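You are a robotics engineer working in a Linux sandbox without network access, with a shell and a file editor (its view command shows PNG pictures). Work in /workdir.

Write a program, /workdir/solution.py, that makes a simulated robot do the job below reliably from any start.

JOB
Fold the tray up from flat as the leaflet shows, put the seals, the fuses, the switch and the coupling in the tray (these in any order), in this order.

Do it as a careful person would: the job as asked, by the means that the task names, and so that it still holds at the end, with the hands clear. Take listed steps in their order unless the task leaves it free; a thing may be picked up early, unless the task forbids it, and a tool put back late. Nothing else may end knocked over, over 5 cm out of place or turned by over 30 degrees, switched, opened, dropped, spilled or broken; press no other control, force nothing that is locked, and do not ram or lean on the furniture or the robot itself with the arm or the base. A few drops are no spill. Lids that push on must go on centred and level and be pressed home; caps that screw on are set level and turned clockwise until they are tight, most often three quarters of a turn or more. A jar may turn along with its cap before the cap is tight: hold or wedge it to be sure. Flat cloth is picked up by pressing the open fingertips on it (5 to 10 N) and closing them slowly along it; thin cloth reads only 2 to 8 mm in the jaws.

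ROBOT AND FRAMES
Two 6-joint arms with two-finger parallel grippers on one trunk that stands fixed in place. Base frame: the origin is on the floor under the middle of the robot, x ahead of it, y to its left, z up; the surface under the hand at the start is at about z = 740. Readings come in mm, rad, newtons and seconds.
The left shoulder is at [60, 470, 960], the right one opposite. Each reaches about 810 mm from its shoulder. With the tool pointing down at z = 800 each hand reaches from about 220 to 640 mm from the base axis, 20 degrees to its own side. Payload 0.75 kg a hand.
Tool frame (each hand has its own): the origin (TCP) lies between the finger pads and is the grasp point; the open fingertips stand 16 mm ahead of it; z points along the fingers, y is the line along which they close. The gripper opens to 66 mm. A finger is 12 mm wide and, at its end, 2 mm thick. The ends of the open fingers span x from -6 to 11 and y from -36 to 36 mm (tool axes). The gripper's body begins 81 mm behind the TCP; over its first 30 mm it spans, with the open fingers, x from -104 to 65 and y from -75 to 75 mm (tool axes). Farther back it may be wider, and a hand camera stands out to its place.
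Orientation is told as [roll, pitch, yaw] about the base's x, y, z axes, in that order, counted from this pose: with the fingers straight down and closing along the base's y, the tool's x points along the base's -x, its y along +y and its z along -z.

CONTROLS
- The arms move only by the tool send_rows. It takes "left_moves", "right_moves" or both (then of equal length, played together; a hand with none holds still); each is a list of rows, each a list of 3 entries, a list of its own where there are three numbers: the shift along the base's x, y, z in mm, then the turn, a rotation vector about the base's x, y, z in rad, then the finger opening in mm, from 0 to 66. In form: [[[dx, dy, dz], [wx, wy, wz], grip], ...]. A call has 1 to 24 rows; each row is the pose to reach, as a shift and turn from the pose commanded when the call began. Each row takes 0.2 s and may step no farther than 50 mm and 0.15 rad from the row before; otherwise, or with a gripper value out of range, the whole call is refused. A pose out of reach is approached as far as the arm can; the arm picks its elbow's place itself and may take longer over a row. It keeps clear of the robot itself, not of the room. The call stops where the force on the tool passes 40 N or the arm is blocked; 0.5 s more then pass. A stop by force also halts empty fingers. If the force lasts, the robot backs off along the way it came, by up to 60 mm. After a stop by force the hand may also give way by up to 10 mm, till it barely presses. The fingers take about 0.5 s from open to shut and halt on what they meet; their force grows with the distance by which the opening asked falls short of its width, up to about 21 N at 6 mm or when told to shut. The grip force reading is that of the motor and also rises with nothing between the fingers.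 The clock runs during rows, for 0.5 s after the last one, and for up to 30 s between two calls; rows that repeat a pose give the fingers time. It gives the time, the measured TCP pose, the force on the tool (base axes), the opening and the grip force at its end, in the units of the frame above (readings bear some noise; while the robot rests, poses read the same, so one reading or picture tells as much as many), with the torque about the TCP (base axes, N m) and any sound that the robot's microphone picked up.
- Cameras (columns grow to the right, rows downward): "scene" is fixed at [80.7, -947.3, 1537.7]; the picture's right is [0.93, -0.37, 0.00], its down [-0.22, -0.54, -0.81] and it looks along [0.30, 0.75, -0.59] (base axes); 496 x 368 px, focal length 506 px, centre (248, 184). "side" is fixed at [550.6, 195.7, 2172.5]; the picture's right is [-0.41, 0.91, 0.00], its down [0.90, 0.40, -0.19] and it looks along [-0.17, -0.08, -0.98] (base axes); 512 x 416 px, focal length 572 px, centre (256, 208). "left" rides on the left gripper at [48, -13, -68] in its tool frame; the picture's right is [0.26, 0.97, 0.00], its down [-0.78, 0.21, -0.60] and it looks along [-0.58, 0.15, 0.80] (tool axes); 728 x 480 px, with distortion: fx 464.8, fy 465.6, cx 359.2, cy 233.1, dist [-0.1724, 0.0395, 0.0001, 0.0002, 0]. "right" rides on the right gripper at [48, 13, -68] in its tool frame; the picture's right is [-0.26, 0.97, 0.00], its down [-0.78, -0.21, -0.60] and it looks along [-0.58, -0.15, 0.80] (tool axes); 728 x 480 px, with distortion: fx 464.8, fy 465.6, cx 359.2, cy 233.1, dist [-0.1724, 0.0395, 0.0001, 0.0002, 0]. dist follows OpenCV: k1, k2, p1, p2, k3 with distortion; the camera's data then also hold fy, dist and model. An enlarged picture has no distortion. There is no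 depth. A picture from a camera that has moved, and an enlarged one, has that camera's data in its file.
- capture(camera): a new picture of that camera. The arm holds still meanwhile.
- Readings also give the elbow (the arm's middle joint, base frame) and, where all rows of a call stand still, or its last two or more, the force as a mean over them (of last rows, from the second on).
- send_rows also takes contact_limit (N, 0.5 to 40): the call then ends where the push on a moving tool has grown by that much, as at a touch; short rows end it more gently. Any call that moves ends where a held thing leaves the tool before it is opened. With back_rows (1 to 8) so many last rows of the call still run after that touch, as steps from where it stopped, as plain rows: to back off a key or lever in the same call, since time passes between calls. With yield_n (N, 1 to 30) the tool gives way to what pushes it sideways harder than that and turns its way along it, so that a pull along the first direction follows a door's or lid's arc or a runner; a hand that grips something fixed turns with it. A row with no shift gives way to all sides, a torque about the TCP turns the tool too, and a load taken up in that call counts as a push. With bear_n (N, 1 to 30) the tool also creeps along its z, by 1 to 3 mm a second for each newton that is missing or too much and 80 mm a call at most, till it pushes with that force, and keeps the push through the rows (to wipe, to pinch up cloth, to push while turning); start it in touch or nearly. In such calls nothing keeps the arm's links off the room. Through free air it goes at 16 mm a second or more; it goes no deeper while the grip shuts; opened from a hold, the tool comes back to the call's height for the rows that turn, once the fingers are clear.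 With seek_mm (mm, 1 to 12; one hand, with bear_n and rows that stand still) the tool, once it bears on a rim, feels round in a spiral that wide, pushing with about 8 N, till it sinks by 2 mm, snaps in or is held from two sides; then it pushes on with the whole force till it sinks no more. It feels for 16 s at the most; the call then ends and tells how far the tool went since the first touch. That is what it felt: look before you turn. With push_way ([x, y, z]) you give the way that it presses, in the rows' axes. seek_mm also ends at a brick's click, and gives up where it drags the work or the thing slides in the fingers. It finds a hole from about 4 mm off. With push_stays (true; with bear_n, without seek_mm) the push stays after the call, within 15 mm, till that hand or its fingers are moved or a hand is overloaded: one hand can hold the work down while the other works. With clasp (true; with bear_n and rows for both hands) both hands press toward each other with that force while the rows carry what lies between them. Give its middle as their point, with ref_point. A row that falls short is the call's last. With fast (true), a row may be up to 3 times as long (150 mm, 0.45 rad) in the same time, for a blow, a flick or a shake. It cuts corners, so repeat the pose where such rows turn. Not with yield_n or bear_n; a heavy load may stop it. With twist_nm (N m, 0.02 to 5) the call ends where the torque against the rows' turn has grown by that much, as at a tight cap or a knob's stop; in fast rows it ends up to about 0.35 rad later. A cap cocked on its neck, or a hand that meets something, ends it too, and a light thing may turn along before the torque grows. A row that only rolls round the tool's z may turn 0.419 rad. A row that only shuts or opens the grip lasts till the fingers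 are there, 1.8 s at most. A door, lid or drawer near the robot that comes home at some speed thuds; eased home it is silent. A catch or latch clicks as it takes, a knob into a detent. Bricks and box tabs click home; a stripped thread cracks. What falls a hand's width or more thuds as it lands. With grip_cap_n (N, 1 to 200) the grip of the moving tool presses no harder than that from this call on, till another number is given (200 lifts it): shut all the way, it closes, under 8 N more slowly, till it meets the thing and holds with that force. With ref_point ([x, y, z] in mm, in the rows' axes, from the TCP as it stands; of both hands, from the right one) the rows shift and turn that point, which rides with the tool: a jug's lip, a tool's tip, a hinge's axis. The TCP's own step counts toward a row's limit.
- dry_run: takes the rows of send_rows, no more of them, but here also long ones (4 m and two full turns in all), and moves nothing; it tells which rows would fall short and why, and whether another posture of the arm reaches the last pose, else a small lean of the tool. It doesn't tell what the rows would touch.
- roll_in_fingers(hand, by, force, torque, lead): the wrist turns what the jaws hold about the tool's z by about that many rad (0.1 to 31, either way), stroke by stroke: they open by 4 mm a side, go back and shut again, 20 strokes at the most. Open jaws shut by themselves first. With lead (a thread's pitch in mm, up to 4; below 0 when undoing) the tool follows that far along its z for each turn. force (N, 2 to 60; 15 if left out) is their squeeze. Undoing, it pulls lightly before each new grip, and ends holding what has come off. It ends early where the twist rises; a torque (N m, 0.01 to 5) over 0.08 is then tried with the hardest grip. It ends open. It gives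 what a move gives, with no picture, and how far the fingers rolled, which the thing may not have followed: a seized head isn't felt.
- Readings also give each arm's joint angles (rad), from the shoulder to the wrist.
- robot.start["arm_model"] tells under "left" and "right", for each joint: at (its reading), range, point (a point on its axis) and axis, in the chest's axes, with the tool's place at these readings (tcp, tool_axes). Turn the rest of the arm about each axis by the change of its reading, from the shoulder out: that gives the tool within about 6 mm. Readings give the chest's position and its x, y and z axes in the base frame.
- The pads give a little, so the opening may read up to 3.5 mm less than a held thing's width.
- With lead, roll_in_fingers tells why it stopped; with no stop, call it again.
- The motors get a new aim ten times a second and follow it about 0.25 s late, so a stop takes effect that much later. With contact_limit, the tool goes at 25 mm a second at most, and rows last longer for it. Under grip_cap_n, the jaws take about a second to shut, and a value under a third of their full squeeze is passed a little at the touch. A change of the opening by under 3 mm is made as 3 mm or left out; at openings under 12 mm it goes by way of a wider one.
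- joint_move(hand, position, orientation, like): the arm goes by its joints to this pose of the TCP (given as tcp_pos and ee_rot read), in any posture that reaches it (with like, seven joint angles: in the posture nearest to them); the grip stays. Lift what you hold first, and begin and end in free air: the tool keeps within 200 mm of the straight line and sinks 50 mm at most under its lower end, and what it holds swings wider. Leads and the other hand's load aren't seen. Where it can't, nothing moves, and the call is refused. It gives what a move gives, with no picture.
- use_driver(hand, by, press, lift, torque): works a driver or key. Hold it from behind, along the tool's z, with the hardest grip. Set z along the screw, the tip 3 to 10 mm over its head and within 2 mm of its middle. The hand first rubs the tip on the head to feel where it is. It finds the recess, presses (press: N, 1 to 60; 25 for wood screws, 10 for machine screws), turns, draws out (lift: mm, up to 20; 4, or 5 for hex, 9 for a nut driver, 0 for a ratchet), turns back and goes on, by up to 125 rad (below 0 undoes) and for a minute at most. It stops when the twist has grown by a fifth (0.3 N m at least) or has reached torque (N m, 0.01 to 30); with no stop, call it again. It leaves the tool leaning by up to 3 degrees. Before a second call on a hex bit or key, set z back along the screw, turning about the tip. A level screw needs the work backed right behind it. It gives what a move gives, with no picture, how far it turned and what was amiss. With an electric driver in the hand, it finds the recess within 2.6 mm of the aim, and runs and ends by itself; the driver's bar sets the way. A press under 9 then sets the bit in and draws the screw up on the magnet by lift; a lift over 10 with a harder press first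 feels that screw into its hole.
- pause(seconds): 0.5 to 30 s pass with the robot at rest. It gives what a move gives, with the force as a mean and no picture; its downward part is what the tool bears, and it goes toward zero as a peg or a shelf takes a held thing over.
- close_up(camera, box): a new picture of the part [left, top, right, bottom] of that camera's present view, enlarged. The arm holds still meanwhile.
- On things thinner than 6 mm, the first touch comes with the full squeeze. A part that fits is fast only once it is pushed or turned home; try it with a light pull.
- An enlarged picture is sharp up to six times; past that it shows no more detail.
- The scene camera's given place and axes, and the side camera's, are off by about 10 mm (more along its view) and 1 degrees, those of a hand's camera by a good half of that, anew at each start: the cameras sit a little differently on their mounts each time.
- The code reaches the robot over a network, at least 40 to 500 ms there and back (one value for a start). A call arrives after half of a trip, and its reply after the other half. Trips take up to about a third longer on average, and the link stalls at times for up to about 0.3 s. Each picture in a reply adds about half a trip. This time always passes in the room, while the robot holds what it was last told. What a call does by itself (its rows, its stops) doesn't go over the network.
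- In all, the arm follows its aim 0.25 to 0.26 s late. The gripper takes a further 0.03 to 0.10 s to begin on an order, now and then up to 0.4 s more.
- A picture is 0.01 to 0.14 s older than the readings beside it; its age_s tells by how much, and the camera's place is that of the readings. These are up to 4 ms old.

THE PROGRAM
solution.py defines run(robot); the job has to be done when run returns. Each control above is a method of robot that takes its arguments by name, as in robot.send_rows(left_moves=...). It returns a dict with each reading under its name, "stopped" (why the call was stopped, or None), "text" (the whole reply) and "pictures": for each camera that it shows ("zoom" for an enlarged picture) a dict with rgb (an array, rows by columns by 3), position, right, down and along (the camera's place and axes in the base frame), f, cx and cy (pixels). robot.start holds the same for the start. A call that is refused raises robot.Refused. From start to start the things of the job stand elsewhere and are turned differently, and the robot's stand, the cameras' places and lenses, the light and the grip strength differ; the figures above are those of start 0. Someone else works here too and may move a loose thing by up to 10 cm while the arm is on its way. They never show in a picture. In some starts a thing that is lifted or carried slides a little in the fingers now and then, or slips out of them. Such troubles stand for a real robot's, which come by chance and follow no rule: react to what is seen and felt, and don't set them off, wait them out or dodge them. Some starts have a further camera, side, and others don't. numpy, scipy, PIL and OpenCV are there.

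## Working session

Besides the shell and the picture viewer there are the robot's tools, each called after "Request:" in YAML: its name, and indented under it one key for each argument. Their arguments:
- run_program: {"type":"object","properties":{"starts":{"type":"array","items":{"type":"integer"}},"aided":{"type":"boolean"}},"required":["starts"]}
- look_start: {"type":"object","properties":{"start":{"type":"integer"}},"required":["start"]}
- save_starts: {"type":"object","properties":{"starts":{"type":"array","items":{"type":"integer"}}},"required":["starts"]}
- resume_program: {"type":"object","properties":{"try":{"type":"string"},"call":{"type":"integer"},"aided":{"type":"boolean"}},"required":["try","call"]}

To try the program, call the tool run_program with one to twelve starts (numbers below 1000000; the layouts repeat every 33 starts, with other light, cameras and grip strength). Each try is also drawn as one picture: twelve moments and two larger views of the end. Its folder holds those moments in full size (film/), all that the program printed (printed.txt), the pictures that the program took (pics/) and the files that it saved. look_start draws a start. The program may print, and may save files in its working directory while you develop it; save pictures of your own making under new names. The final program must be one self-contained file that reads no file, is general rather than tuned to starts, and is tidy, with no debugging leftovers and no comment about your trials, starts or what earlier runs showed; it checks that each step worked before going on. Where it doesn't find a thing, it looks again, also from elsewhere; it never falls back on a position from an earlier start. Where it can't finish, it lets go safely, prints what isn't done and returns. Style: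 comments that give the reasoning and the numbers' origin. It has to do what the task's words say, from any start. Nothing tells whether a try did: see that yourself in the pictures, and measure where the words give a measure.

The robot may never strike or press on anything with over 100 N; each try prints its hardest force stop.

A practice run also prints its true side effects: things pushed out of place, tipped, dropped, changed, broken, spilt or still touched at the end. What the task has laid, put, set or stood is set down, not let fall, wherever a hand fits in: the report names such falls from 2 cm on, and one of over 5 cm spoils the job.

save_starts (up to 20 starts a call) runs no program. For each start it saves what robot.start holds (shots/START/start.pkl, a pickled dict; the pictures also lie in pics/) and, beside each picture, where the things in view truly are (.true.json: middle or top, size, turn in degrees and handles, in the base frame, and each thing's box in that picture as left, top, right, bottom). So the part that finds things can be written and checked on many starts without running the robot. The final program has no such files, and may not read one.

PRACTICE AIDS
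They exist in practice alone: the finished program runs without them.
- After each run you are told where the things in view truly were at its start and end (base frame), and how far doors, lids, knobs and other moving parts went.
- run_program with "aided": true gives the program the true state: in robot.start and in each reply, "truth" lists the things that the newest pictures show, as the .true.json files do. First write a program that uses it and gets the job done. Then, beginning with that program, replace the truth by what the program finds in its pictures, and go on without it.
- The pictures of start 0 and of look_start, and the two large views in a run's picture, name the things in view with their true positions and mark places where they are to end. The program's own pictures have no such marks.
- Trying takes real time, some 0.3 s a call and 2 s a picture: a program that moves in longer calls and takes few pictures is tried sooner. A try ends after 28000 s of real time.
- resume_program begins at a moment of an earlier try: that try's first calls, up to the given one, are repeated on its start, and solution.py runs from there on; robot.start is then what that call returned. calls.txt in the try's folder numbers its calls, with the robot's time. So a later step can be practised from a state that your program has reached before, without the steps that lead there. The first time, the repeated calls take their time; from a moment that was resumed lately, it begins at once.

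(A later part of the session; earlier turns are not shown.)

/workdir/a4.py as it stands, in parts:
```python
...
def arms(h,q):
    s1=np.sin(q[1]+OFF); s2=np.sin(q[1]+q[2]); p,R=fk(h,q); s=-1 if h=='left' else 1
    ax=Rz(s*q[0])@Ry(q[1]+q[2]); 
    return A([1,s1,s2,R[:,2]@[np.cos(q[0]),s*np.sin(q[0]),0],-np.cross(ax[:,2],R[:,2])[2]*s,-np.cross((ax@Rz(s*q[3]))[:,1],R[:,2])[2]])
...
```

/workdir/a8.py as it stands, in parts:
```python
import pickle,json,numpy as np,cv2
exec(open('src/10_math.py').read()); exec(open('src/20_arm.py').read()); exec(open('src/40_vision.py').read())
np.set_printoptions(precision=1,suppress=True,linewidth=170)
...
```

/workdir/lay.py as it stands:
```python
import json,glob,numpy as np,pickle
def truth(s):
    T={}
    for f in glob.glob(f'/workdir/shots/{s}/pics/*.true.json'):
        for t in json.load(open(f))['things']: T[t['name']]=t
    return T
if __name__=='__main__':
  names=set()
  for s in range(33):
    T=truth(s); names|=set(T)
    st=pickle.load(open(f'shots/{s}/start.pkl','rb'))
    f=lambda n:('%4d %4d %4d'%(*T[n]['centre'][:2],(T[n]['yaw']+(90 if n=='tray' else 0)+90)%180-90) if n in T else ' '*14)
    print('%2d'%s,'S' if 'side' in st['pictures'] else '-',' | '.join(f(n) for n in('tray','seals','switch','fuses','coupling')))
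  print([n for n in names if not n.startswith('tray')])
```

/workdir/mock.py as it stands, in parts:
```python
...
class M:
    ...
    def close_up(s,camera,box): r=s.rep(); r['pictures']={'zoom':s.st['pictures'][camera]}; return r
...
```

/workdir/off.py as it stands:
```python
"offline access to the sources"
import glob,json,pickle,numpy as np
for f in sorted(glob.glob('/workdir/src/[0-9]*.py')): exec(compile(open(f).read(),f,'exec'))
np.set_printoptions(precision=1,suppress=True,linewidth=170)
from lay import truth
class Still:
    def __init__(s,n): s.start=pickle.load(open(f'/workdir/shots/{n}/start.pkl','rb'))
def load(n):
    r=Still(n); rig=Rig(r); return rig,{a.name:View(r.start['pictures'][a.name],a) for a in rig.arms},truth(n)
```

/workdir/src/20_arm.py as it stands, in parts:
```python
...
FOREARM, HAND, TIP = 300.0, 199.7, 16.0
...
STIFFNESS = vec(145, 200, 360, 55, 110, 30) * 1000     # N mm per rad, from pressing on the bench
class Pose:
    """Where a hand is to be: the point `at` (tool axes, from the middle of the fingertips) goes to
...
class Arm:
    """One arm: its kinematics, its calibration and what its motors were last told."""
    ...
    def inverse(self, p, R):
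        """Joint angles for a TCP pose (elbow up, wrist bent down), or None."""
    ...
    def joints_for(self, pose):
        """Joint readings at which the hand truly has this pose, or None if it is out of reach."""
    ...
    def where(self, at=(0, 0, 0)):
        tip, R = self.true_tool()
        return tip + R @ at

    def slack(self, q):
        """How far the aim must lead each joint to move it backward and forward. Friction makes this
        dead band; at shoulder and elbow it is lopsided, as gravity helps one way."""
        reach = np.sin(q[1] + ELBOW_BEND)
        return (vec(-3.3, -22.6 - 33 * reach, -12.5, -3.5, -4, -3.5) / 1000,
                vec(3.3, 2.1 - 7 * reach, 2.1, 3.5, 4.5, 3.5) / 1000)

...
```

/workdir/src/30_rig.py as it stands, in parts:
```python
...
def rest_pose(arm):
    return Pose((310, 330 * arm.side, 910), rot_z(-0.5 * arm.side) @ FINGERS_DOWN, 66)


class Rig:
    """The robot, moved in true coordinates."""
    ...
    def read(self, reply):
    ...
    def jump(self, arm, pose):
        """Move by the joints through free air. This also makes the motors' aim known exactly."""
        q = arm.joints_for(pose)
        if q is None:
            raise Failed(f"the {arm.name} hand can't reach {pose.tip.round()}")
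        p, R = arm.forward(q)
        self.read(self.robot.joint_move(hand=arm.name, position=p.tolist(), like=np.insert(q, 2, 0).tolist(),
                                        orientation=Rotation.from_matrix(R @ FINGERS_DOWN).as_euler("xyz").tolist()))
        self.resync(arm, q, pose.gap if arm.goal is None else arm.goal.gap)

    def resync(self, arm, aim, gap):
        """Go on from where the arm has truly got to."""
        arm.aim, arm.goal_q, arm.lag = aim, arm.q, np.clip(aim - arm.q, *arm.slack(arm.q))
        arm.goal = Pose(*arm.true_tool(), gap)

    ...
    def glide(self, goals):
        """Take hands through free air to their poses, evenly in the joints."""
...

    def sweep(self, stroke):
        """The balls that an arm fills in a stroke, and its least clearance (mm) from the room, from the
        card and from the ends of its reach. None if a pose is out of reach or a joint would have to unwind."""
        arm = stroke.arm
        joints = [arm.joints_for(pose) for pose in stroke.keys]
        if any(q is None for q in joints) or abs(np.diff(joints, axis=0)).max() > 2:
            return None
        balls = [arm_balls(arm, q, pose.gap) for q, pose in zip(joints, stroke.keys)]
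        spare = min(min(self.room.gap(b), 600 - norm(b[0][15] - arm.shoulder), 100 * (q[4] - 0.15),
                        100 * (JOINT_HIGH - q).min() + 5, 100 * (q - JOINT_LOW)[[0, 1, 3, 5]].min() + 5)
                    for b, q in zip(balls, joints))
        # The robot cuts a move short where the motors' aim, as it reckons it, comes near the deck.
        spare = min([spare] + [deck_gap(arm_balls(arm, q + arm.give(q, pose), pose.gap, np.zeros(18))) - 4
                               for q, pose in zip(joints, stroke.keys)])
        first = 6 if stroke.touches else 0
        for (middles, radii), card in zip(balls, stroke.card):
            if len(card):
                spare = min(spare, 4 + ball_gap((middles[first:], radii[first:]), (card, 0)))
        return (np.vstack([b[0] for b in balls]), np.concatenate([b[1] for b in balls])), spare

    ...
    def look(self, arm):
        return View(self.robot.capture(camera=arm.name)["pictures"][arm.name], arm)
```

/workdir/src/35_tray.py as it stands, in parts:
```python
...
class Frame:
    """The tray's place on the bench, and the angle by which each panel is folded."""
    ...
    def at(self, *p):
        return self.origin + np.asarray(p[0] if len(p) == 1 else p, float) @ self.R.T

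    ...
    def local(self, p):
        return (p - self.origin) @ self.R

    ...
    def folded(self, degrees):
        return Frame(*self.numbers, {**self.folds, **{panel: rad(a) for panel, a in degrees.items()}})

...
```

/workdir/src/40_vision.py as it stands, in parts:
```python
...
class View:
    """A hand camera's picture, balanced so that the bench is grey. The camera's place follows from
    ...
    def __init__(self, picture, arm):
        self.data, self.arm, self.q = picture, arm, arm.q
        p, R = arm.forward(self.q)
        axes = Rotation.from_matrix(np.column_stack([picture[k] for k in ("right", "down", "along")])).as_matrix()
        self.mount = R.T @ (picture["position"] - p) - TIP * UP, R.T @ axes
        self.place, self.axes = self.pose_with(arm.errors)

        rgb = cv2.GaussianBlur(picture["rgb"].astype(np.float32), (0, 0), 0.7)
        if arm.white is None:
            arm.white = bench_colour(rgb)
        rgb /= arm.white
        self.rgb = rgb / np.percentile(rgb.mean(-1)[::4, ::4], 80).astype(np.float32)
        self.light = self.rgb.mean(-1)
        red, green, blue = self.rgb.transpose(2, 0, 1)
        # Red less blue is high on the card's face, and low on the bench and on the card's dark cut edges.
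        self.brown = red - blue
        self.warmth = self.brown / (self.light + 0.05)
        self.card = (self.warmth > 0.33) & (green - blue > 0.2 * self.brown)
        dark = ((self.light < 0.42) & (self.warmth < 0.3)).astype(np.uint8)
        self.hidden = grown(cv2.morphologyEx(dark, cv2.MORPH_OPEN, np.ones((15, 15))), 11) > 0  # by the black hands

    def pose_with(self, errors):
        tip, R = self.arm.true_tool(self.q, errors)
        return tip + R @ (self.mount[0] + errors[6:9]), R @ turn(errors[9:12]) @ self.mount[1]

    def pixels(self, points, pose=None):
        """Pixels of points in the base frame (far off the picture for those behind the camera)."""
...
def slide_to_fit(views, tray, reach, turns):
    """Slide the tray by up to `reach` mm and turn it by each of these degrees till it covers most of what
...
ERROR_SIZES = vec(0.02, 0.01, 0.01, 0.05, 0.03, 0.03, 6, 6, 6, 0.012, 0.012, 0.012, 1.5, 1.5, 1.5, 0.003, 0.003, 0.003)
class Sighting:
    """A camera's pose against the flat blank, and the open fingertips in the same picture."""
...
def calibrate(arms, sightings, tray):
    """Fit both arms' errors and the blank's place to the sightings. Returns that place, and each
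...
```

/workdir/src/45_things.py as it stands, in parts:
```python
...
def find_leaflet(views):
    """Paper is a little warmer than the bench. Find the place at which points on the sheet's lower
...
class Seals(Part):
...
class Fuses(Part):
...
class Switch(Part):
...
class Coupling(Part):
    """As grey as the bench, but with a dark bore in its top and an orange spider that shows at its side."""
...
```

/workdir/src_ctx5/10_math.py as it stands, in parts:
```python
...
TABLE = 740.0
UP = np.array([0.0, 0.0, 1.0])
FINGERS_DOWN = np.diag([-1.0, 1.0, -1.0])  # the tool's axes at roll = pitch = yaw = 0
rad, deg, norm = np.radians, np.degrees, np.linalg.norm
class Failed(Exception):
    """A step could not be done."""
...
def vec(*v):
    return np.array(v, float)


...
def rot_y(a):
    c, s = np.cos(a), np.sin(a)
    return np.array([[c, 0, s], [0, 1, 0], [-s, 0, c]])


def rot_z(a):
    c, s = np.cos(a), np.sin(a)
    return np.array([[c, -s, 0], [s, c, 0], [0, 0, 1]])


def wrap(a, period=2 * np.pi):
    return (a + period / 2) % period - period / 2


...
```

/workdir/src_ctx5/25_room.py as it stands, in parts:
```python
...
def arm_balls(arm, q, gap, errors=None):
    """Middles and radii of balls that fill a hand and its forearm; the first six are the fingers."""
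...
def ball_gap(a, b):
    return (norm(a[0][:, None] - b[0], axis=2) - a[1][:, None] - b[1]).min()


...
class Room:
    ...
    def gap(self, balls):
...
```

View /workdir/my/a.png

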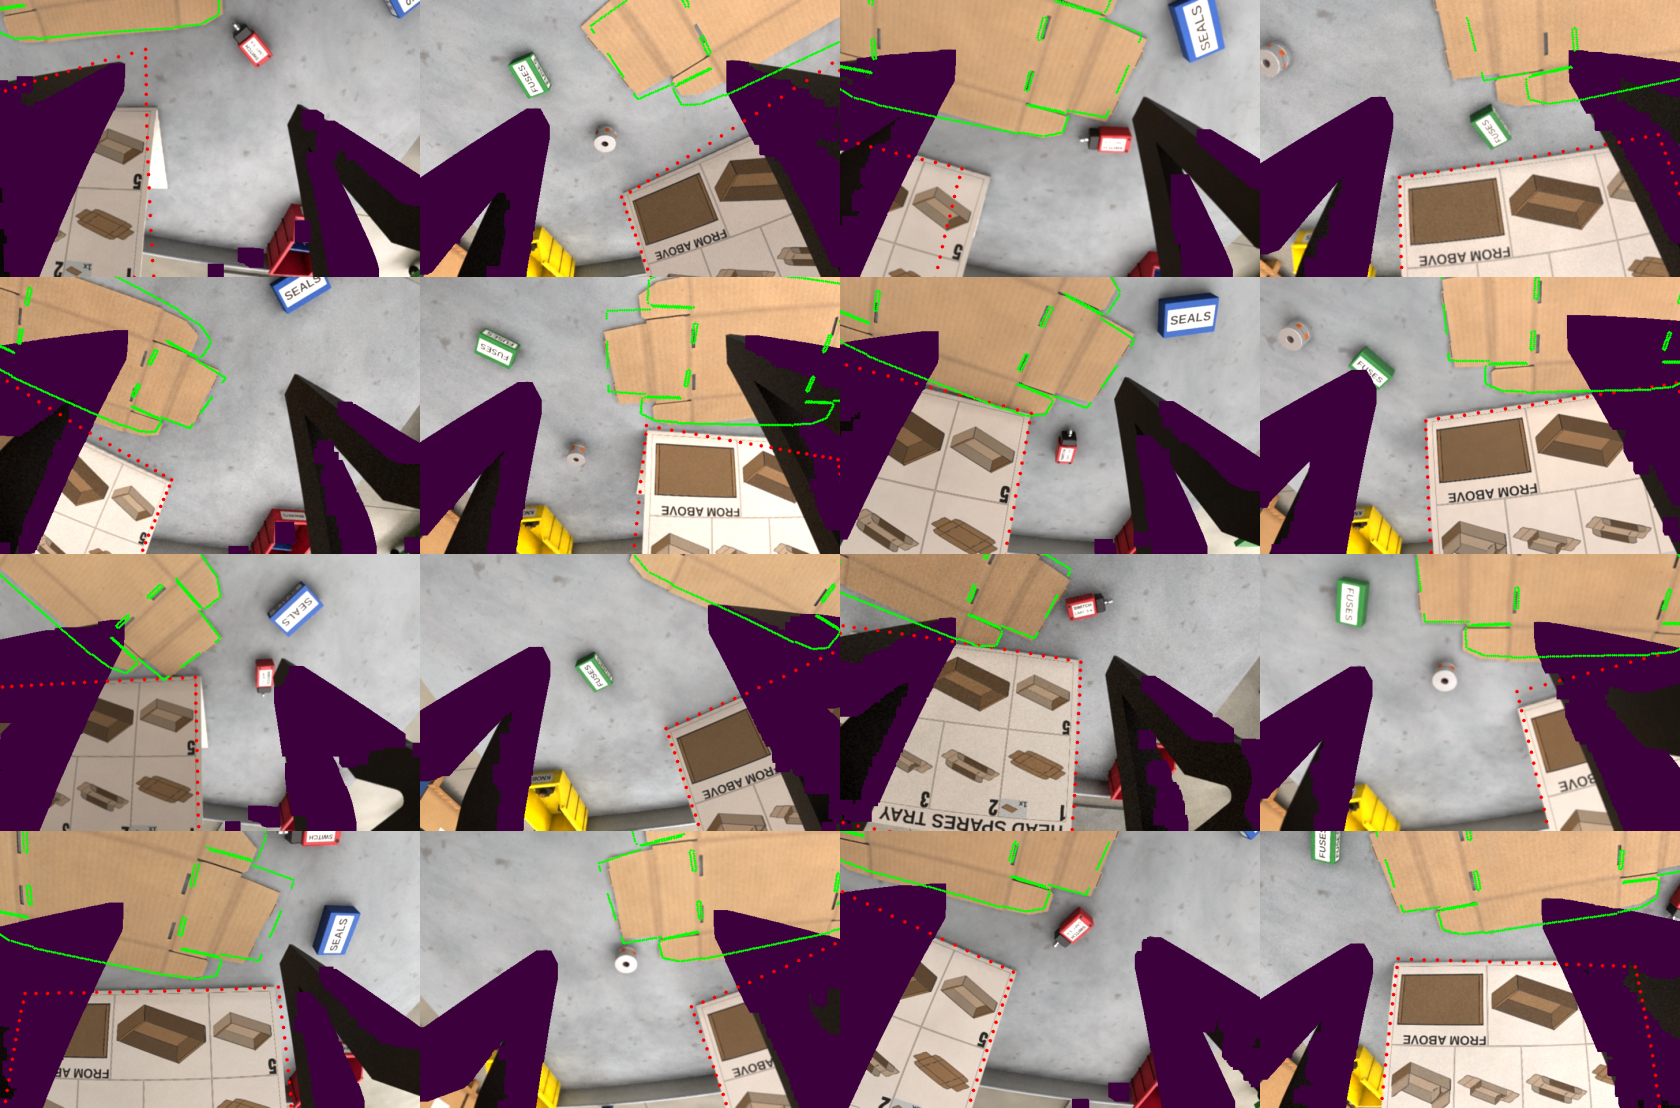

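```bash
cd /workdir && python3 - <<'EOF'
s=open('src/40_vision.py').read()
s=s.replace('''        self.card = (self.warmth > 0.33) & (green - blue > 0.2 * self.brown)
        dark = ((self.light < 0.42) & (self.warmth < 0.3)).astype(np.uint8)
''','''        # Card in the shade looks warmer than card in the light, and the black hands look a little warm too.
        self.card = (self.warmth > np.interp(self.light, (0.3, 0.6), (0.6, 0.33))) & (green - blue > 0.2 * self.brown)
        dark = ((self.light < 0.42) & ~self.card & (np.ptp(self.rgb, axis=-1) < 0.2)).astype(np.uint8)
''')
s=s.replace("> 0  # by the black hands","> 0")
open('src/40_vision.py','w').write(s)
EOF
cat > src/50_survey.py <<'EOF'
# ---------------------------------------------------------------- looking

def looking(azimuth, tilt, roll=0.0):
    """Tool axes with the fingers tilted toward an azimuth. At no roll the camera looks that way too,
    36 degrees higher than the fingers."""
    return rot_z(azimuth) @ rot_y(-tilt) @ FINGERS_DOWN @ rot_z(roll)


def aimed_at(point, R, height, gap=0):
    """The pose, this high over the bench, from which a point lies in the clear upper half of the picture."""
    sight = R @ vec(-0.33, 0, 0.94)
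    eye = point - sight * (TABLE + height + 84 * -R[2, 2] - point[2]) / -sight[2]
    return Pose(eye - R @ vec(48, 0, -84), R, gap)


def survey_poses(arm):
    """From over the leaflet's top, three shut-handed pictures cover all that an arm reaches."""
    s = arm.side
    return [Pose((x, y * s, 1005), looking(azimuth * s, tilt)) for x, y, azimuth, tilt in
            ((250, 350, -0.25, -0.15), (250, 125, -0.45, -0.15), (420, 400, -0.6, -0.2))]


def calibration_poses(arm, tray):
    """Poses over the blank's near end, with the wrist turned and bent in many ways."""
    s, poses = arm.side, []
    for azimuth, tilt, roll, height in ((1.0, 0.1, 0.6, 150), (1.5, 0.45, 0, 110), (0.3, 0.3, -0.8, 130), (1.0, 0.5, 0, 90),
                                        (1.2, 0, -0.4, 120), (1.9, 0.1, 0.3, 100), (0.7, 0.35, 0.9, 110), (1.3, 0.3, 0, 160)):
        R = looking(-azimuth * s, tilt, roll * s)
        sight = R @ vec(-0.3, 0, 0.95)
        point = tray.at(0, 110 * s, 0) + sight * height / sight[2]
        poses.append(Pose((max(point[0], 290), *point[1:]), R, 66))
    return poses
EOF
cat > src/80_job.py <<'EOF'
# ---------------------------------------------------------------- the job

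class Job:
    def __init__(self, robot):
        self.rig = Rig(robot)
        self.tray = None
        self.parts = [Seals("seals"), Switch("switch"), Fuses("fuses"), Coupling("coupling")]

    def survey(self):
        """Find the blank, calibrate both arms on it, and then place the leaflet and the parts."""
        rig, views = self.rig, []
        for arm in rig.arms:
            rig.jump(arm, survey_poses(arm)[0])
        for poses in zip(*map(survey_poses, rig.arms)):
            rig.glide(dict(zip(rig.arms, poses)))
            views += [rig.look(arm) for arm in rig.arms]
        tray, share = slide_to_fit(views, Frame(400, 0, 0), 220, range(-88, 89, 4))
        if share < 0.65:
            raise Failed("the blank isn't in sight")
        rig.room.leaflet, _ = find_leaflet(views)
        rig.glide({arm: rest_pose(arm) for arm in rig.arms})

        sightings = []
        for arm in rig.arms:
            good = 0
            for pose in calibration_poses(arm, tray):
                if good < 5 and rig.clearance(arm, pose) > 25:
                    rig.glide({arm: pose})
                    sightings.append(Sighting(rig.look(arm), tray))
                    good += sightings[-1].miss < 0.45
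            rig.glide({arm: rest_pose(arm)})
            if good < 3:
                raise Failed(f"the {arm.name} hand's camera doesn't find the blank")
        self.sightings, self.views = sightings, views
        self.tray, misses = calibrate(rig.arms, [s for s in sightings if s.miss < 0.45], tray)
        say('cal', [round(s.miss, 2) for s in sightings], misses)
        for arm in rig.arms:
            rig.resync(arm, arm.aim, 66)
        for view in views:
            view.place, view.axes = view.pose_with(view.arm.errors)
        rig.room.leaflet, share = find_leaflet(views)
EOF
python3 - <<'EOF'
s=open('/workdir/src/30_rig.py').read()
s=s.replace('''    def sweep(self, stroke):''','''    def clearance(self, arm, pose):
        """How far (mm) an arm in this pose is from the room and the other arm."""
        q, other = arm.joints_for(pose), self.other(arm)
        if q is None:
            return -np.inf
        balls = arm_balls(arm, q, pose.gap)
        return min(self.room.gap(balls), ball_gap(balls, arm_balls(other, other.goal_q, other.goal.gap)))

    def sweep(self, stroke):''')
open('/workdir/src/30_rig.py','w').write(s)
EOF
cat > src/dev.py <<'EOF'


import pickle,time,base64
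np.set_printoptions(precision=1,suppress=True,linewidth=170)
LOG=open('log.txt','w')
def say(*a): print(*a,file=LOG,flush=True)
TRUTH={}
def truth_of(r):
    for t in r.get('truth',[]) or []: TRUTH[t['name']]=t
def true_tray():
    t=TRUTH; c=t['tray']['centre']; return Frame(c[0],c[1],wrap(rad(t['tray']['yaw']+90),np.pi))
def true_folds(tray,T=None):
    f={}; T=T or TRUTH
    for s,a in((1,'back'),(-1,'front')):
        f['wall',s]=T.get(f'tray {a} wall',{}).get('now',0)
        for e,b in((1,'left'),(-1,'right')):
            f['ear',s,e]=T.get(f'tray {b} {a} ear',{}).get('now',0)
            for k,n in(('outer','outer wall'),('top','wall top'),('inner','inner wall')): f[k,e]=T.get(f'tray {b} {n}',{}).get('now',0)
    return tray.folded(f)
def short(name): return name[0][0]+''.join('+' if s>0 else '-' for s in name[1:])
def state(tray): return '%.1f %.1f %.1f '%(*tray.numbers[:2],deg(tray.yaw))+' '.join('%s=%.0f'%(short(n),deg(a)) for n,a in tray.folds.items() if abs(a)>.02)
class Counter:
    def __init__(s,r,n): s.r=r; s.n=n; s.start=r.start; s.Refused=r.Refused; truth_of(r.start)
    def __getattr__(s,k):
        f=getattr(s.r,k)
        def g(**kw):
            s.n+=1; r=f(**kw); truth_of(r)
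            if r.get('stopped'): say('   !! STOP call',s.n,k,r['stopped'])
            for l in r['text'].split('\n'):
                if 'short' in l or 'heard' in l: say('   !! call',s.n,l[:200])
            return r
        return g
def pack(v): return dict(data={k:(cv2.imencode('.png',x)[1] if k=='rgb' else x) for k,x in v.data.items()},arm=v.arm.name,q=v.q,errors=v.arm.errors,white=v.arm.white)
def unpack(d,arms=None):
    a=arms[d['arm']] if arms else Arm(d['arm']); a.q,a.errors,a.white=d['q'],d['errors'],d['white']
    return View({**d['data'],'rgb':cv2.imdecode(d['data']['rgb'],1)},a)
def keep(name,views,**more): pickle.dump(dict(views=[pack(v) for v in views],truth=dict(TRUTH),**more),open(name+'.vw','wb'))
def felt(arm):
    "force that the hand puts on things, from how far the joints lie behind their aims"
    q=arm.q; lo,hi=arm.slack(q); tau=(arm.aim-q-(lo+hi)/2)*STIFFNESS; w=1/((hi-lo)/2*STIFFNESS)
    pts=np.array([p+R@(arm.goal.at+TIP*UP) for p,R in map(arm.forward,q+np.vstack([np.zeros(6),1e-5*np.eye(6)]))]); J=(pts[1:]-pts[0])/1e-5
    return np.linalg.lstsq(J*w[:,None],tau*w,rcond=None)[0]
def tell(rig,arm,tray,tag=''):
    g=arm.goal; say('  ',tag,arm.name[0],'at',tray.local(arm.where(g.at)),'want',tray.local(g.point),'felt',tray.R.T@felt(arm),'gap',arm.gap)
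def peek(rig,arm,box=(0,0,728,480)):
    r=rig.robot.close_up(camera=arm.name,box=list(box))
    return ' '.join('%s=%.1f'%(''.join(w[0] for w in v['name'].split()[1:]),v['now']) for v in sorted(r.get('truth',[]),key=lambda v:v['name']) if 'now' in v and abs(v['now'])>.3)+' @%s'%[v['centre'] for v in r.get('truth',[]) if v['name']=='tray']
EOF
: > sk.py
cat > e.py <<'EOF'
def run(robot):
    job=Job(Counter(robot,0))
    try: job.survey()
    except Failed as e: say('FAILED',e); return
    keep('survey',job.views+[s.view for s in job.sightings],tray=job.tray.numbers)
    say(state(job.tray),'true',state(true_tray()))
    for a in job.rig.arms: say(a.errors/ERROR_SIZES)
EOF
sh b.sh && cat > c4.py <<'EOF'
from off import *
rig,V,T=load(0); L,R=rig.arms
for a in rig.arms:
    for p in survey_poses(a)+[rest_pose(a)]: print(a.joints_for(p)*57.3)
for n in range(33):
    T=truth(n); tr=Frame(*T['tray']['centre'][:2],wrap(rad(T['tray']['yaw']+90),np.pi))
    rig,V,T=load(n); rig.room.leaflet,_=find_leaflet(list(V.values()))
    for a in rig.arms: a.goal=rest_pose(a); a.goal_q=a.joints_for(a.goal)
    print(n,[''.join('+' if rig.clearance(a,p)>25 else '.' if rig.clearance(a,p)>-1e9 else 'x' for p in calibration_poses(a,tr)) for a in rig.arms],end='; ')
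EOF
python3 c4.py
```

```text
[ 30.1 -18.9 117.5   2.3  89.7  15.5]
[58.6 12.2 82.1  4.7 92.9 32.8]
[ 13.4   9.4  86.3  -4.1  95.  -21. ]
[ 29.3  -7.3 125.   -0.   62.3   0.6]
[ 30.1 -18.9 117.5   2.3  89.7  15.5]
[58.6 12.2 82.1  4.7 92.9 32.8]
[ 13.4   9.4  86.3  -4.1  95.  -21. ]
[ 29.3  -7.3 125.    0.   62.3   0.6]
0 ['++++++++', '++++++++']; 1 ['++++++++', '++++++++']; 2 ['++++++++', '++++++++']; 3 ['+++++x++', '++++++++']; 4 ['+++x++++', '++++++++']; 5 ['++++++++', '++++++++']; 6 ['++++xx++', '++++++++']; 7 ['++++++++', '++++++++']; 8 ['++++++++', '++++++++']; 9 ['++++++++', '++++++++']; 10 ['++++++++', '++++++++']; 11 ['++++++++', '+++x++++']; 12 ['++++++++', '++++++++']; 13 ['++++++++', '++++++++']; 14 ['++++++++', '++++++++']; 15 ['++++++++', '++++++++']; 16 ['++++++++', '++++++++']; 17 ['++++++++', '++++++++']; 18 ['++++++++', '++++++++']; 19 ['++++++++', '++++++++']; 20 ['++++++++', '+++x++++']; 21 ['+++++x++', '++++++++']; 22 ['++++++++', '++++++++']; 23 ['++++++++', '++++++++']; 24 ['++++++++', '++++++++']; 25 ['++++++++', '++++++++']; 26 ['++++++++', '++++++++']; 27 ['++++++++', '++++++++']; 28 ['+++x++++', '+++x++++']; 29 ['++++++++', '++++++++']; 30 ['+++x++++', '++++++++']; 31 ['++++xx++', '++++++++']; 32 ['++++++++', '+++x++++']; 
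```

Request:
run_program:
  starts: [28,15,20,6,11]
  aided: true

```text
start 28: the program ran to its end; ended at 71 s after 36 calls; force stops 0; side effects: none; picture: runs/050_start28/film.png
truly, at the start (base frame, mm): tray middle [336.0, 2.0, 741.0], turned -93.0 degrees; seals middle [235.0, 368.0, 751.0], turned 68.0 degrees; tray inside top [340.0, 1.0, 743.0], turned -93.0 degrees; fuses middle [249.0, -272.0, 750.0], turned 147.0 degrees; switch middle [467.0, 201.0, 752.0], turned -29.0 degrees; coupling middle [213.0, -202.0, 755.0], turned -114.0 degrees; tray right front ear middle [237.0, -127.0, 741.0], turned to 0.0 degrees (shut 90.0, open 0.0); tray right outer wall middle [328.0, -133.0, 741.0], turned to 0.0 degrees (shut 90.0, open 0.0); tray left outer wall middle [344.0, 136.0, 741.0], turned to 0.0 degrees (shut 90.0, open 0.0); tray left wall top middle [345.0, 166.0, 741.0], turned to 0.0 degrees (shut 90.0, open 0.0); tray left inner wall middle [347.0, 195.0, 741.0], turned to 0.0 degrees (shut 90.0, open 0.0); tray front wall middle [243.0, 7.0, 741.0], turned to 0.0 degrees (shut 90.0, open 0.0); tray right wall top middle [326.0, -163.0, 741.0], turned to 0.0 degrees (shut 90.0, open 0.0); tray left front ear middle [252.0, 141.0, 741.0], turned to 0.0 degrees (shut 90.0, open 0.0); tray right inner wall middle [325.0, -192.0, 741.0], turned to 0.0 degrees (shut 90.0, open 0.0); tray left back ear middle [435.0, 130.0, 741.0], turned to 0.0 degrees (shut 90.0, open 0.0)
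truly, at the end (base frame, mm): tray middle [336.0, 2.0, 741.0], turned -93.0 degrees; seals middle [235.0, 368.0, 751.0], turned 68.0 degrees; tray inside top [340.0, 1.0, 743.0], turned -93.0 degrees; fuses middle [249.0, -272.0, 750.0], turned 147.0 degrees; switch middle [467.0, 201.0, 752.0], turned -29.0 degrees; coupling middle [213.0, -202.0, 755.0], turned -114.0 degrees; tray left inner wall middle [347.0, 195.0, 741.0], turned to 0.0 degrees (shut 90.0, open 0.0); tray right inner wall middle [325.0, -192.0, 741.0], turned to 0.0 degrees (shut 90.0, open 0.0); tray left wall top middle [345.0, 166.0, 741.0], turned to 0.0 degrees (shut 90.0, open 0.0); tray right wall top middle [326.0, -163.0, 741.0], turned to 0.0 degrees (shut 90.0, open 0.0); tray left front ear middle [252.0, 141.0, 741.0], turned to 0.0 degrees (shut 90.0, open 0.0); tray left outer wall middle [344.0, 136.0, 741.0], turned to 0.0 degrees (shut 90.0, open 0.0); tray right outer wall middle [328.0, -133.0, 741.0], turned to 0.0 degrees (shut 90.0, open 0.0); tray right front ear middle [237.0, -127.0, 741.0], turned to 0.0 degrees (shut 90.0, open 0.0); tray right back ear middle [420.0, -138.0, 741.0], turned to 0.0 degrees (shut 90.0, open 0.0); tray left back ear middle [435.0, 130.0, 741.0], turned to 0.0 degrees (shut 90.0, open 0.0)
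truly, parts that move: tray right front ear turns from 90 (shut) to 0 (open) degrees: 0 at the start, 0 to 0 on the way, 0 at the end; tray right outer wall turns from 90 (shut) to 0 (open) degrees: 0 at the start, 0 to 0 on the way, 0 at the end; tray left outer wall turns from 90 (shut) to 0 (open) degrees: 0 at the start, 0 to 0 on the way, 0 at the end; tray left wall top turns from 90 (shut) to 0 (open) degrees: 0 at the start, 0 to 0 on the way, 0 at the end; tray left inner wall turns from 90 (shut) to 0 (open) degrees: 0 at the start, 0 to 0 on the way, 0 at the end; tray front wall turns from 90 (shut) to 0 (open) degrees: 0 at the start, 0 to 0 on the way, 0 at the end; tray right wall top turns from 90 (shut) to 0 (open) degrees: 0 at the start, 0 to 0 on the way, 0 at the end; tray left front ear turns from 90 (shut) to 0 (open) degrees: 0 at the start, 0 to 0 on the way, 0 at the end

start 15: the program ran to its end; ended at 39 s after 24 calls; force stops 0; side effects: none; picture: runs/050_start15/film.png
truly, at the start (base frame, mm): tray middle [455.0, 96.0, 741.0], turned -99.0 degrees; seals middle [382.0, 374.0, 751.0], turned 115.0 degrees; tray inside top [459.0, 95.0, 743.0], turned -99.0 degrees; fuses middle [449.0, -244.0, 750.0], turned 27.0 degrees; switch middle [633.0, 291.0, 752.0], turned -173.0 degrees; coupling middle [368.0, -325.0, 755.0], turned -143.0 degrees; tray left front ear middle [384.0, 242.0, 741.0], turned to 0.0 degrees (shut 90.0, open 0.0); tray front wall middle [363.0, 110.0, 741.0], turned to 0.0 degrees (shut 90.0, open 0.0); tray left outer wall middle [475.0, 229.0, 741.0], turned to 0.0 degrees (shut 90.0, open 0.0); tray right front ear middle [344.0, -24.0, 742.0], turned to 0.0 degrees (shut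 90.0, open 0.0); tray left wall top middle [480.0, 259.0, 741.0], turned to 0.0 degrees (shut 90.0, open 0.0); tray right inner wall middle [426.0, -96.0, 742.0], turned to 0.0 degrees (shut 90.0, open 0.0); tray right wall top middle [430.0, -67.0, 742.0], turned to 0.0 degrees (shut 90.0, open 0.0); tray right outer wall middle [435.0, -38.0, 741.0], turned to 0.0 degrees (shut 90.0, open 0.0); tray left inner wall middle [484.0, 288.0, 741.0], turned to 0.0 degrees (shut 90.0, open 0.0); tray left back ear middle [566.0, 215.0, 741.0], turned to 0.0 degrees (shut 90.0, open 0.0)
truly, at the end (base frame, mm): tray middle [455.0, 96.0, 741.0], turned -99.0 degrees; seals middle [382.0, 374.0, 751.0], turned 115.0 degrees; tray inside top [459.0, 95.0, 743.0], turned -99.0 degrees; fuses middle [449.0, -244.0, 750.0], turned 27.0 degrees; switch middle [633.0, 291.0, 752.0], turned -173.0 degrees; coupling middle [368.0, -325.0, 755.0], turned -143.0 degrees; tray left front ear middle [384.0, 242.0, 741.0], turned to 0.0 degrees (shut 90.0, open 0.0); tray left inner wall middle [484.0, 288.0, 741.0], turned to 0.0 degrees (shut 90.0, open 0.0); tray left wall top middle [480.0, 259.0, 741.0], turned to 0.0 degrees (shut 90.0, open 0.0); tray left outer wall middle [475.0, 229.0, 741.0], turned to 0.0 degrees (shut 90.0, open 0.0); tray front wall middle [363.0, 110.0, 741.0], turned to 0.0 degrees (shut 90.0, open 0.0); tray right inner wall middle [426.0, -96.0, 742.0], turned to 0.0 degrees (shut 90.0, open 0.0); tray left back ear middle [566.0, 215.0, 741.0], turned to 0.0 degrees (shut 90.0, open 0.0); tray right wall top middle [430.0, -67.0, 742.0], turned to 0.0 degrees (shut 90.0, open 0.0); tray right front ear middle [344.0, -24.0, 742.0], turned to 0.0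 degrees (shut 90.0, open 0.0); tray right outer wall middle [435.0, -38.0, 741.0], turned to 0.0 degrees (shut 90.0, open 0.0)
truly, parts that move: tray left front ear turns from 90 (shut) to 0 (open) degrees: 0 at the start, 0 to 0 on the way, 0 at the end; tray front wall turns from 90 (shut) to 0 (open) degrees: 0 at the start, 0 to 0 on the way, 0 at the end; tray left outer wall turns from 90 (shut) to 0 (open) degrees: 0 at the start, 0 to 0 on the way, 0 at the end; tray right front ear turns from 90 (shut) to 0 (open) degrees: 0 at the start, 0 to 0 on the way, 0 at the end; tray left wall top turns from 90 (shut) to 0 (open) degrees: 0 at the start, 0 to 0 on the way, 0 at the end; tray right inner wall turns from 90 (shut) to 0 (open) degrees: 0 at the start, 0 to 0 on the way, 0 at the end; tray right wall top turns from 90 (shut) to 0 (open) degrees: 0 at the start, 0 to 0 on the way, 0 at the end; tray right outer wall turns from 90 (shut) to 0 (open) degrees: 0 at the start, 0 to 0 on the way, 0 at the end

start 20: the program ran to its end; ended at 61 s after 35 calls; force stops 0; side effects: none; picture: runs/050_start20/film.png
truly, at the start (base frame, mm): tray middle [378.0, -35.0, 741.0], turned -125.0 degrees; seals middle [376.0, 270.0, 751.0], turned -26.0 degrees; tray inside top [381.0, -38.0, 743.0], turned -125.0 degrees; fuses middle [510.0, -322.0, 750.0], turned -165.0 degrees; switch middle [509.0, 271.0, 752.0], turned 18.0 degrees; coupling middle [301.0, -320.0, 755.0], turned 30.0 degrees; tray right back ear middle [376.0, -198.0, 741.0], turned to 0.0 degrees (shut 90.0, open 0.0); tray right wall top middle [283.0, -170.0, 741.0], turned to 0.0 degrees (shut 90.0, open 0.0); tray right inner wall middle [266.0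, -194.0, 741.0], turned to 0.0 degrees (shut 90.0, open 0.0); tray right outer wall middle [300.0, -146.0, 741.0], turned to 0.0 degrees (shut 90.0, open 0.0); tray left front ear middle [380.0, 128.0, 741.0], turned to 0.0 degrees (shut 90.0, open 0.0); tray back wall middle [454.0, -89.0, 741.0], turned to 0.0 degrees (shut 90.0, open 0.0); tray front wall middle [302.0, 18.0, 741.0], turned to 0.0 degrees (shut 90.0, open 0.0); tray right front ear middle [226.0, -92.0, 741.0], turned to 0.0 degrees (shut 90.0, open 0.0); tray left outer wall middle [456.0, 75.0, 741.0], turned to 0.0 degrees (shut 90.0, open 0.0); tray left wall top middle [473.0, 100.0, 741.0], turned to 0.0 degrees (shut 90.0, open 0.0)
truly, at the end (base frame, mm): tray middle [378.0, -35.0, 741.0], turned -125.0 degrees; seals middle [376.0, 270.0, 751.0], turned -26.0 degrees; tray inside top [381.0, -38.0, 743.0], turned -125.0 degrees; fuses middle [510.0, -322.0, 750.0], turned -165.0 degrees; switch middle [509.0, 271.0, 752.0], turned 18.0 degrees; coupling middle [301.0, -320.0, 755.0], turned 30.0 degrees; tray right inner wall middle [266.0, -194.0, 741.0], turned to 0.0 degrees (shut 90.0, open 0.0); tray right back ear middle [376.0, -198.0, 741.0], turned to 0.0 degrees (shut 90.0, open 0.0); tray right wall top middle [283.0, -170.0, 741.0], turned to 0.0 degrees (shut 90.0, open 0.0); tray right outer wall middle [300.0, -146.0, 741.0], turned to 0.0 degrees (shut 90.0, open 0.0); tray left front ear middle [380.0, 128.0, 741.0], turned to 0.0 degrees (shut 90.0, open 0.0); tray right front ear middle [226.0, -92.0, 741.0], turned to 0.0 degrees (shut 90.0, open 0.0); tray left inner wall middle [490.0, 124.0, 741.0], turned to 0.0 degrees (shut 90.0, open 0.0); tray back wall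 middle [454.0, -89.0, 741.0], turned to 0.0 degrees (shut 90.0, open 0.0); tray left wall top middle [473.0, 100.0, 741.0], turned to 0.0 degrees (shut 90.0, open 0.0); tray left outer wall middle [456.0, 75.0, 741.0], turned to 0.0 degrees (shut 90.0, open 0.0)
truly, parts that move: tray right back ear turns from 90 (shut) to 0 (open) degrees: 0 at the start, 0 to 0 on the way, 0 at the end; tray right wall top turns from 90 (shut) to 0 (open) degrees: 0 at the start, 0 to 0 on the way, 0 at the end; tray right inner wall turns from 90 (shut) to 0 (open) degrees: 0 at the start, 0 to 0 on the way, 0 at the end; tray right outer wall turns from 90 (shut) to 0 (open) degrees: 0 at the start, 0 to 0 on the way, 0 at the end; tray left front ear turns from 90 (shut) to 0 (open) degrees: 0 at the start, 0 to 0 on the way, 0 at the end; tray back wall turns from 90 (shut) to 0 (open) degrees: 0 at the start, 0 to 0 on the way, 0 at the end; tray front wall turns from 90 (shut) to 0 (open) degrees: 0 at the start, 0 to 0 on the way, 0 at the end; tray right front ear turns from 90 (shut) to 0 (open) degrees: 0 at the start, 0 to 0 on the way, 0 at the end

start 6: the program ran to its end; ended at 18 s after 13 calls; force stops 0; side effects: none; picture: runs/050_start6/film.png
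truly, at the start (base frame, mm): tray middle [406.0, -120.0, 741.0], turned -115.0 degrees; seals middle [350.0, 174.0, 751.0], turned -68.0 degrees; tray inside top [409.0, -122.0, 743.0], turned -115.0 degrees; fuses middle [572.0, -252.0, 750.0], turned -65.0 degrees; switch middle [550.0, 310.0, 752.0], turned -70.0 degrees; coupling middle [429.0, -392.0, 755.0], turned -20.0 degrees; tray left front ear middle [378.0, 40.0, 741.0], turned to 0.0 degrees (shut 90.0, open 0.0); tray left outer wall middle [462.0, 3.0, 741.0], turned to 0.0 degrees (shut 90.0, open 0.0); tray left wall top middle [474.0, 30.0, 741.0], turned to 0.0 degrees (shut 90.0, open 0.0); tray left inner wall middle [486.0, 56.0, 741.0], turned to 0.0 degrees (shut 90.0, open 0.0); tray front wall middle [321.0, -82.0, 741.0], turned to 0.0 degrees (shut 90.0, open 0.0); tray right front ear middle [267.0, -204.0, 741.0], turned to 0.0 degrees (shut 90.0, open 0.0); tray right outer wall middle [350.0, -243.0, 741.0], turned to 0.0 degrees (shut 90.0, open 0.0); tray right wall top middle [337.0, -270.0, 741.0], turned to 0.0 degrees (shut 90.0, open 0.0); tray right inner wall middle [325.0, -297.0, 741.0], turned to 0.0 degrees (shut 90.0, open 0.0); tray left back ear middle [545.0, -36.0, 741.0], turned to 0.0 degrees (shut 90.0, open 0.0)
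truly, at the end (base frame, mm): tray middle [406.0, -120.0, 741.0], turned -115.0 degrees; seals middle [350.0, 174.0, 751.0], turned -68.0 degrees; tray inside top [409.0, -122.0, 743.0], turned -115.0 degrees; fuses middle [572.0, -252.0, 750.0], turned -65.0 degrees; switch middle [550.0, 310.0, 752.0], turned -70.0 degrees; coupling middle [429.0, -392.0, 755.0], turned -20.0 degrees; tray right inner wall middle [325.0, -297.0, 741.0], turned to 0.0 degrees (shut 90.0, open 0.0); tray right wall top middle [337.0, -270.0, 741.0], turned to 0.0 degrees (shut 90.0, open 0.0); tray right outer wall middle [350.0, -243.0, 741.0], turned to 0.0 degrees (shut 90.0, open 0.0); tray right front ear middle [267.0, -204.0, 741.0], turned to 0.0 degrees (shut 90.0, open 0.0); tray right back ear middle [434.0, -281.0, 741.0], turned to 0.0 degrees (shut 90.0, open 0.0); tray front wall middle [321.0, -82.0, 741.0], turned to 0.0 degrees (shut 90.0, open 0.0); tray back wall middle [491.0, -159.0, 741.0], turned to 0.0 degrees (shut 90.0, open 0.0); tray left front ear middle [378.0, 40.0, 741.0], turned to 0.0 degrees (shut 90.0, open 0.0); tray left inner wall middle [486.0, 56.0, 741.0], turned to 0.0 degrees (shut 90.0, open 0.0); tray left wall top middle [474.0, 30.0, 741.0], turned to 0.0 degrees (shut 90.0, open 0.0)
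truly, parts that move: tray left front ear turns from 90 (shut) to 0 (open) degrees: 0 at the start, 0 to 0 on the way, 0 at the end; tray left outer wall turns from 90 (shut) to 0 (open) degrees: 0 at the start, 0 to 0 on the way, 0 at the end; tray left wall top turns from 90 (shut) to 0 (open) degrees: 0 at the start, 0 to 0 on the way, 0 at the end; tray left inner wall turns from 90 (shut) to 0 (open) degrees: 0 at the start, 0 to 0 on the way, 0 at the end; tray front wall turns from 90 (shut) to 0 (open) degrees: 0 at the start, 0 to 0 on the way, 0 at the end; tray right front ear turns from 90 (shut) to 0 (open) degrees: 0 at the start, 0 to 0 on the way, 0 at the end; tray right outer wall turns from 90 (shut) to 0 (open) degrees: 0 at the start, 0 to 0 on the way, 0 at the end; tray right wall top turns from 90 (shut) to 0 (open) degrees: 0 at the start, 0 to 0 on the way, 0 at the end

start 11: the program ran to its end; ended at 68 s after 33 calls; force stops 0; side effects: none; picture: runs/050_start11/film.png
truly, at the start (base frame, mm): tray middle [339.0, 9.0, 741.0], turned -121.0 degrees; seals middle [466.0, 466.0, 751.0], turned 127.0 degrees; tray inside top [343.0, 7.0, 743.0], turned -121.0 degrees; fuses middle [481.0, -242.0, 750.0], turned 68.0 degrees; switch middle [453.0, 372.0, 752.0], turned 146.0 degrees; coupling middle [349.0, -350.0, 755.0], turned 179.0 degrees; tray left front ear middle [329.0, 172.0, 741.0], turned to 0.0 degrees (shut 90.0, open 0.0); tray left outer wall middle [408.0, 125.0, 741.0], turned to 0.0 degrees (shut 90.0, open 0.0); tray left wall top middle [424.0, 151.0, 741.0], turned to 0.0 degrees (shut 90.0, open 0.0); tray front wall middle [259.0, 57.0, 741.0], turned to 0.0 degrees (shut 90.0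, open 0.0); tray left inner wall middle [439.0, 176.0, 741.0], turned to 0.0 degrees (shut 90.0, open 0.0); tray left back ear middle [487.0, 78.0, 741.0], turned to 0.0 degrees (shut 90.0, open 0.0); tray back wall middle [419.0, -39.0, 741.0], turned to 0.0 degrees (shut 90.0, open 0.0); tray right outer wall middle [270.0, -107.0, 741.0], turned to 0.0 degrees (shut 90.0, open 0.0); tray right wall top middle [255.0, -133.0, 741.0], turned to 0.0 degrees (shut 90.0, open 0.0); tray right front ear middle [192.0, -59.0, 741.0], turned to 0.0 degrees (shut 90.0, open 0.0)
truly, at the end (base frame, mm): tray middle [339.0, 9.0, 741.0], turned -121.0 degrees; seals middle [466.0, 466.0, 751.0], turned 127.0 degrees; tray inside top [343.0, 7.0, 743.0], turned -121.0 degrees; fuses middle [481.0, -242.0, 750.0], turned 68.0 degrees; switch middle [453.0, 372.0, 752.0], turned 146.0 degrees; coupling middle [349.0, -350.0, 755.0], turned 179.0 degrees; tray left front ear middle [329.0, 172.0, 741.0], turned to 0.0 degrees (shut 90.0, open 0.0); tray right back ear middle [349.0, -153.0, 741.0], turned to 0.0 degrees (shut 90.0, open 0.0); tray right inner wall middle [240.0, -158.0, 741.0], turned to 0.0 degrees (shut 90.0, open 0.0); tray right wall top middle [255.0, -133.0, 741.0], turned to 0.0 degrees (shut 90.0, open 0.0); tray left inner wall middle [439.0, 176.0, 741.0], turned to 0.0 degrees (shut 90.0, open 0.0); tray left wall top middle [424.0, 151.0, 741.0], turned to 0.0 degrees (shut 90.0, open 0.0); tray right outer wall middle [270.0, -107.0, 741.0], turned to 0.0 degrees (shut 90.0, open 0.0); tray left outer wall middle [408.0, 125.0, 741.0], turned to 0.0 degrees (shut 90.0, open 0.0); tray front wall middle [259.0, 57.0, 741.0], turned to 0.0 degrees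 (shut 90.0, open 0.0); tray right front ear middle [192.0, -59.0, 741.0], turned to 0.0 degrees (shut 90.0, open 0.0)
truly, parts that move: tray left front ear turns from 90 (shut) to 0 (open) degrees: 0 at the start, 0 to 0 on the way, 0 at the end; tray left outer wall turns from 90 (shut) to 0 (open) degrees: 0 at the start, 0 to 0 on the way, 0 at the end; tray left wall top turns from 90 (shut) to 0 (open) degrees: 0 at the start, 0 to 0 on the way, 0 at the end; tray front wall turns from 90 (shut) to 0 (open) degrees: 0 at the start, 0 to 0 on the way, 0 at the end; tray left inner wall turns from 90 (shut) to 0 (open) degrees: 0 at the start, 0 to 0 on the way, 0 at the end; tray left back ear turns from 90 (shut) to 0 (open) degrees: 0 at the start, 0 to 0 on the way, 0 at the end; tray back wall turns from 90 (shut) to 0 (open) degrees: 0 at the start, 0 to 0 on the way, 0 at the end; tray right outer wall turns from 90 (shut) to 0 (open) degrees: 0 at the start, 0 to 0 on the way, 0 at the end
```

```bash
cd /workdir; for d in runs/050_*; do echo $d; cat $d/log.txt; done
```

```text
runs/050_start11
cal [np.float64(0.13), np.float64(0.16), np.float64(0.14), np.float64(0.12), np.float64(0.27), np.float64(0.17), np.float64(0.18), np.float64(0.26), np.float64(0.2)] [0.3 0.9 0.8 0.7 0.6 0.3 0.9 0.9 0.4]
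333.9 11.1 -30.8  true 339.0 9.0 -31.0 
[ 0.6 -0.3  0.6 -0.6  0.6  0.6 -0.5  0.5  0.7 -0.1  0.6 -0.  -0.1 -0.1  0.4  0.4 -0.6 -0.1]
[-0.9 -0.8  0.5  1.3  0.8 -2.1  0.4 -0.4  0.5  0.5 -0.   1.1  0.1  0.1 -0.4  0.3 -0.3 -0.1]
runs/050_start15
FAILED the right hand's camera doesn't find the blank
runs/050_start20
cal [np.float64(0.13), np.float64(0.1), np.float64(0.17), np.float64(0.21), np.float64(0.18), np.float64(0.17), np.float64(0.14), np.float64(0.24), np.float64(0.25), np.float64(0.15)] [0.7 1.  1.4 0.6 0.9 0.6 0.5 0.7 0.4 0.5]
377.3 -37.2 -35.6  true 378.0 -35.0 -35.0 
[ 0.4 -0.4  0.3  0.1 -0.8 -0.   1.6  0.1 -2.4  0.2 -0.2  0.6 -0.1  0.1 -0.4  0.7 -0.6 -0.1]
[-0.2 -0.  -0.3  0.2  0.6 -0.3 -0.2  0.2 -1.4  0.2 -0.4  0.   0.1 -0.1 -0.5  0.2 -0.2 -0. ]
runs/050_start28
cal [np.float64(0.2), np.float64(0.18), np.float64(0.12), np.float64(0.14), np.float64(0.2), np.float64(0.23), np.float64(0.19), np.float64(0.17), np.float64(0.12), np.float64(0.22)] [0.6 0.6 0.5 0.8 0.7 0.3 0.5 0.6 0.6 0.8]
337.5 -2.1 -3.8  true 336.0 2.0 -3.0 
[ 0.2 -0.2  0.8  0.3 -1.5 -1.3 -0.9  0.4  1.6  0.3 -0.1  0.1 -0.  -1.1  0.3  0.5 -0.8 -0. ]
[ 0.1  0.1  0.5 -0.8  0.3  1.4  0.   0.8  0.4  0.2  0.1 -0.2  0.   1.1  0.1 -0.3 -0.8  0. ]
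runs/050_start6
FAILED the left hand's camera doesn't find the blank
```

```bash
cd /workdir && cat >> off.py <<'EOF'
def say(*a): print(*a)
_src=open('/workdir/src/dev.py').read().replace("LOG=open('log.txt','w')","").replace("def say(*a): print(*a,file=LOG,flush=True)",""); exec(_src)
_M={c:v.mount for c,v in load(0)[1].items()}
def pics(d):
    "views from a run's pics folder, uncalibrated"
    arms={c:Arm(c) for c in _M}; out=[]
    for f in sorted(glob.glob(d+'/pics/*_left.json')+glob.glob(d+'/pics/*_right.json')):
        if f.split('/')[-1].startswith('000'): continue
        j=json.load(open(f)); c=f.split('_')[-1][:-5]; a=arms[c]
        R=Rotation.from_matrix(np.column_stack([j[k] for k in('right','down','along')])).as_matrix()@_M[c][1].T
        a.q=a.inverse(vec(*j['position'])-R@(_M[c][0]+TIP*UP),R); j['rgb']=cv2.imread(f[:-4]+'png')[...,::-1].copy(); j['position']=vec(*j['position']); out.append(View(j,a))
    return out
def dots(im,uv,col,r=2):
    for u in uv: cv2.circle(im,tuple(np.clip(u,-999,2000).astype(int).tolist()),r,col,-1)
def canvas(v,hid=True):
    im=np.clip(v.rgb[...,::-1]*190,0,255).astype(np.uint8).copy()
    if hid: im[v.hidden]=(60,0,60)
    return im
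def sheet(tiles,cols,w=420):
    t=[cv2.resize(x,(w,w*x.shape[0]//x.shape[1]),interpolation=cv2.INTER_AREA) for x in tiles]
    while len(t)%cols: t.append(t[0]*0)
    cv2.imwrite('/workdir/my/a.png',np.vstack([np.hstack(t[i:i+cols]) for i in range(0,len(t),cols)]))
LEAF=vec((-210,0,0),(210,0,0),(210,297,0),(-210,297,0)); LEAF=np.vstack([np.linspace(a,b,20) for a,b in zip(LEAF,np.roll(LEAF,-1,0))])
EOF
cat > c5.py <<'EOF'
from off import *
tiles=[]
for n in(6,15,11):
    views=pics(f'runs/050_start{n}')[:6]; tr,share=slide_to_fit(views,Frame(400,0,0),220,range(-88,89,4)); lf,ag=find_leaflet(views); print(state(tr),share,lf[0],ag)
    for v in views[:4]:
        im=canvas(v); dots(im,v.pixels(lf[0]+LEAF@lf[1].T),(0,0,255),3); dots(im,v.pixels(tr.at(BLANK_EDGES[:,:3])),(0,255,0)); tiles.append(im)
sheet(tiles,4)
EOF
python3 c5.py
```

```text
412.0 -108.0 -24.0  0.9470912531885132 [475. 300. 742.] 0.3448275862068966
445.0 84.0 -8.0  0.9316414244781007 [ 441. -290.  742.] 0.3448275862068966
352.0 -6.0 -28.0  0.9298544259215779 [455. 255. 742.] 0.2988505747126437
```

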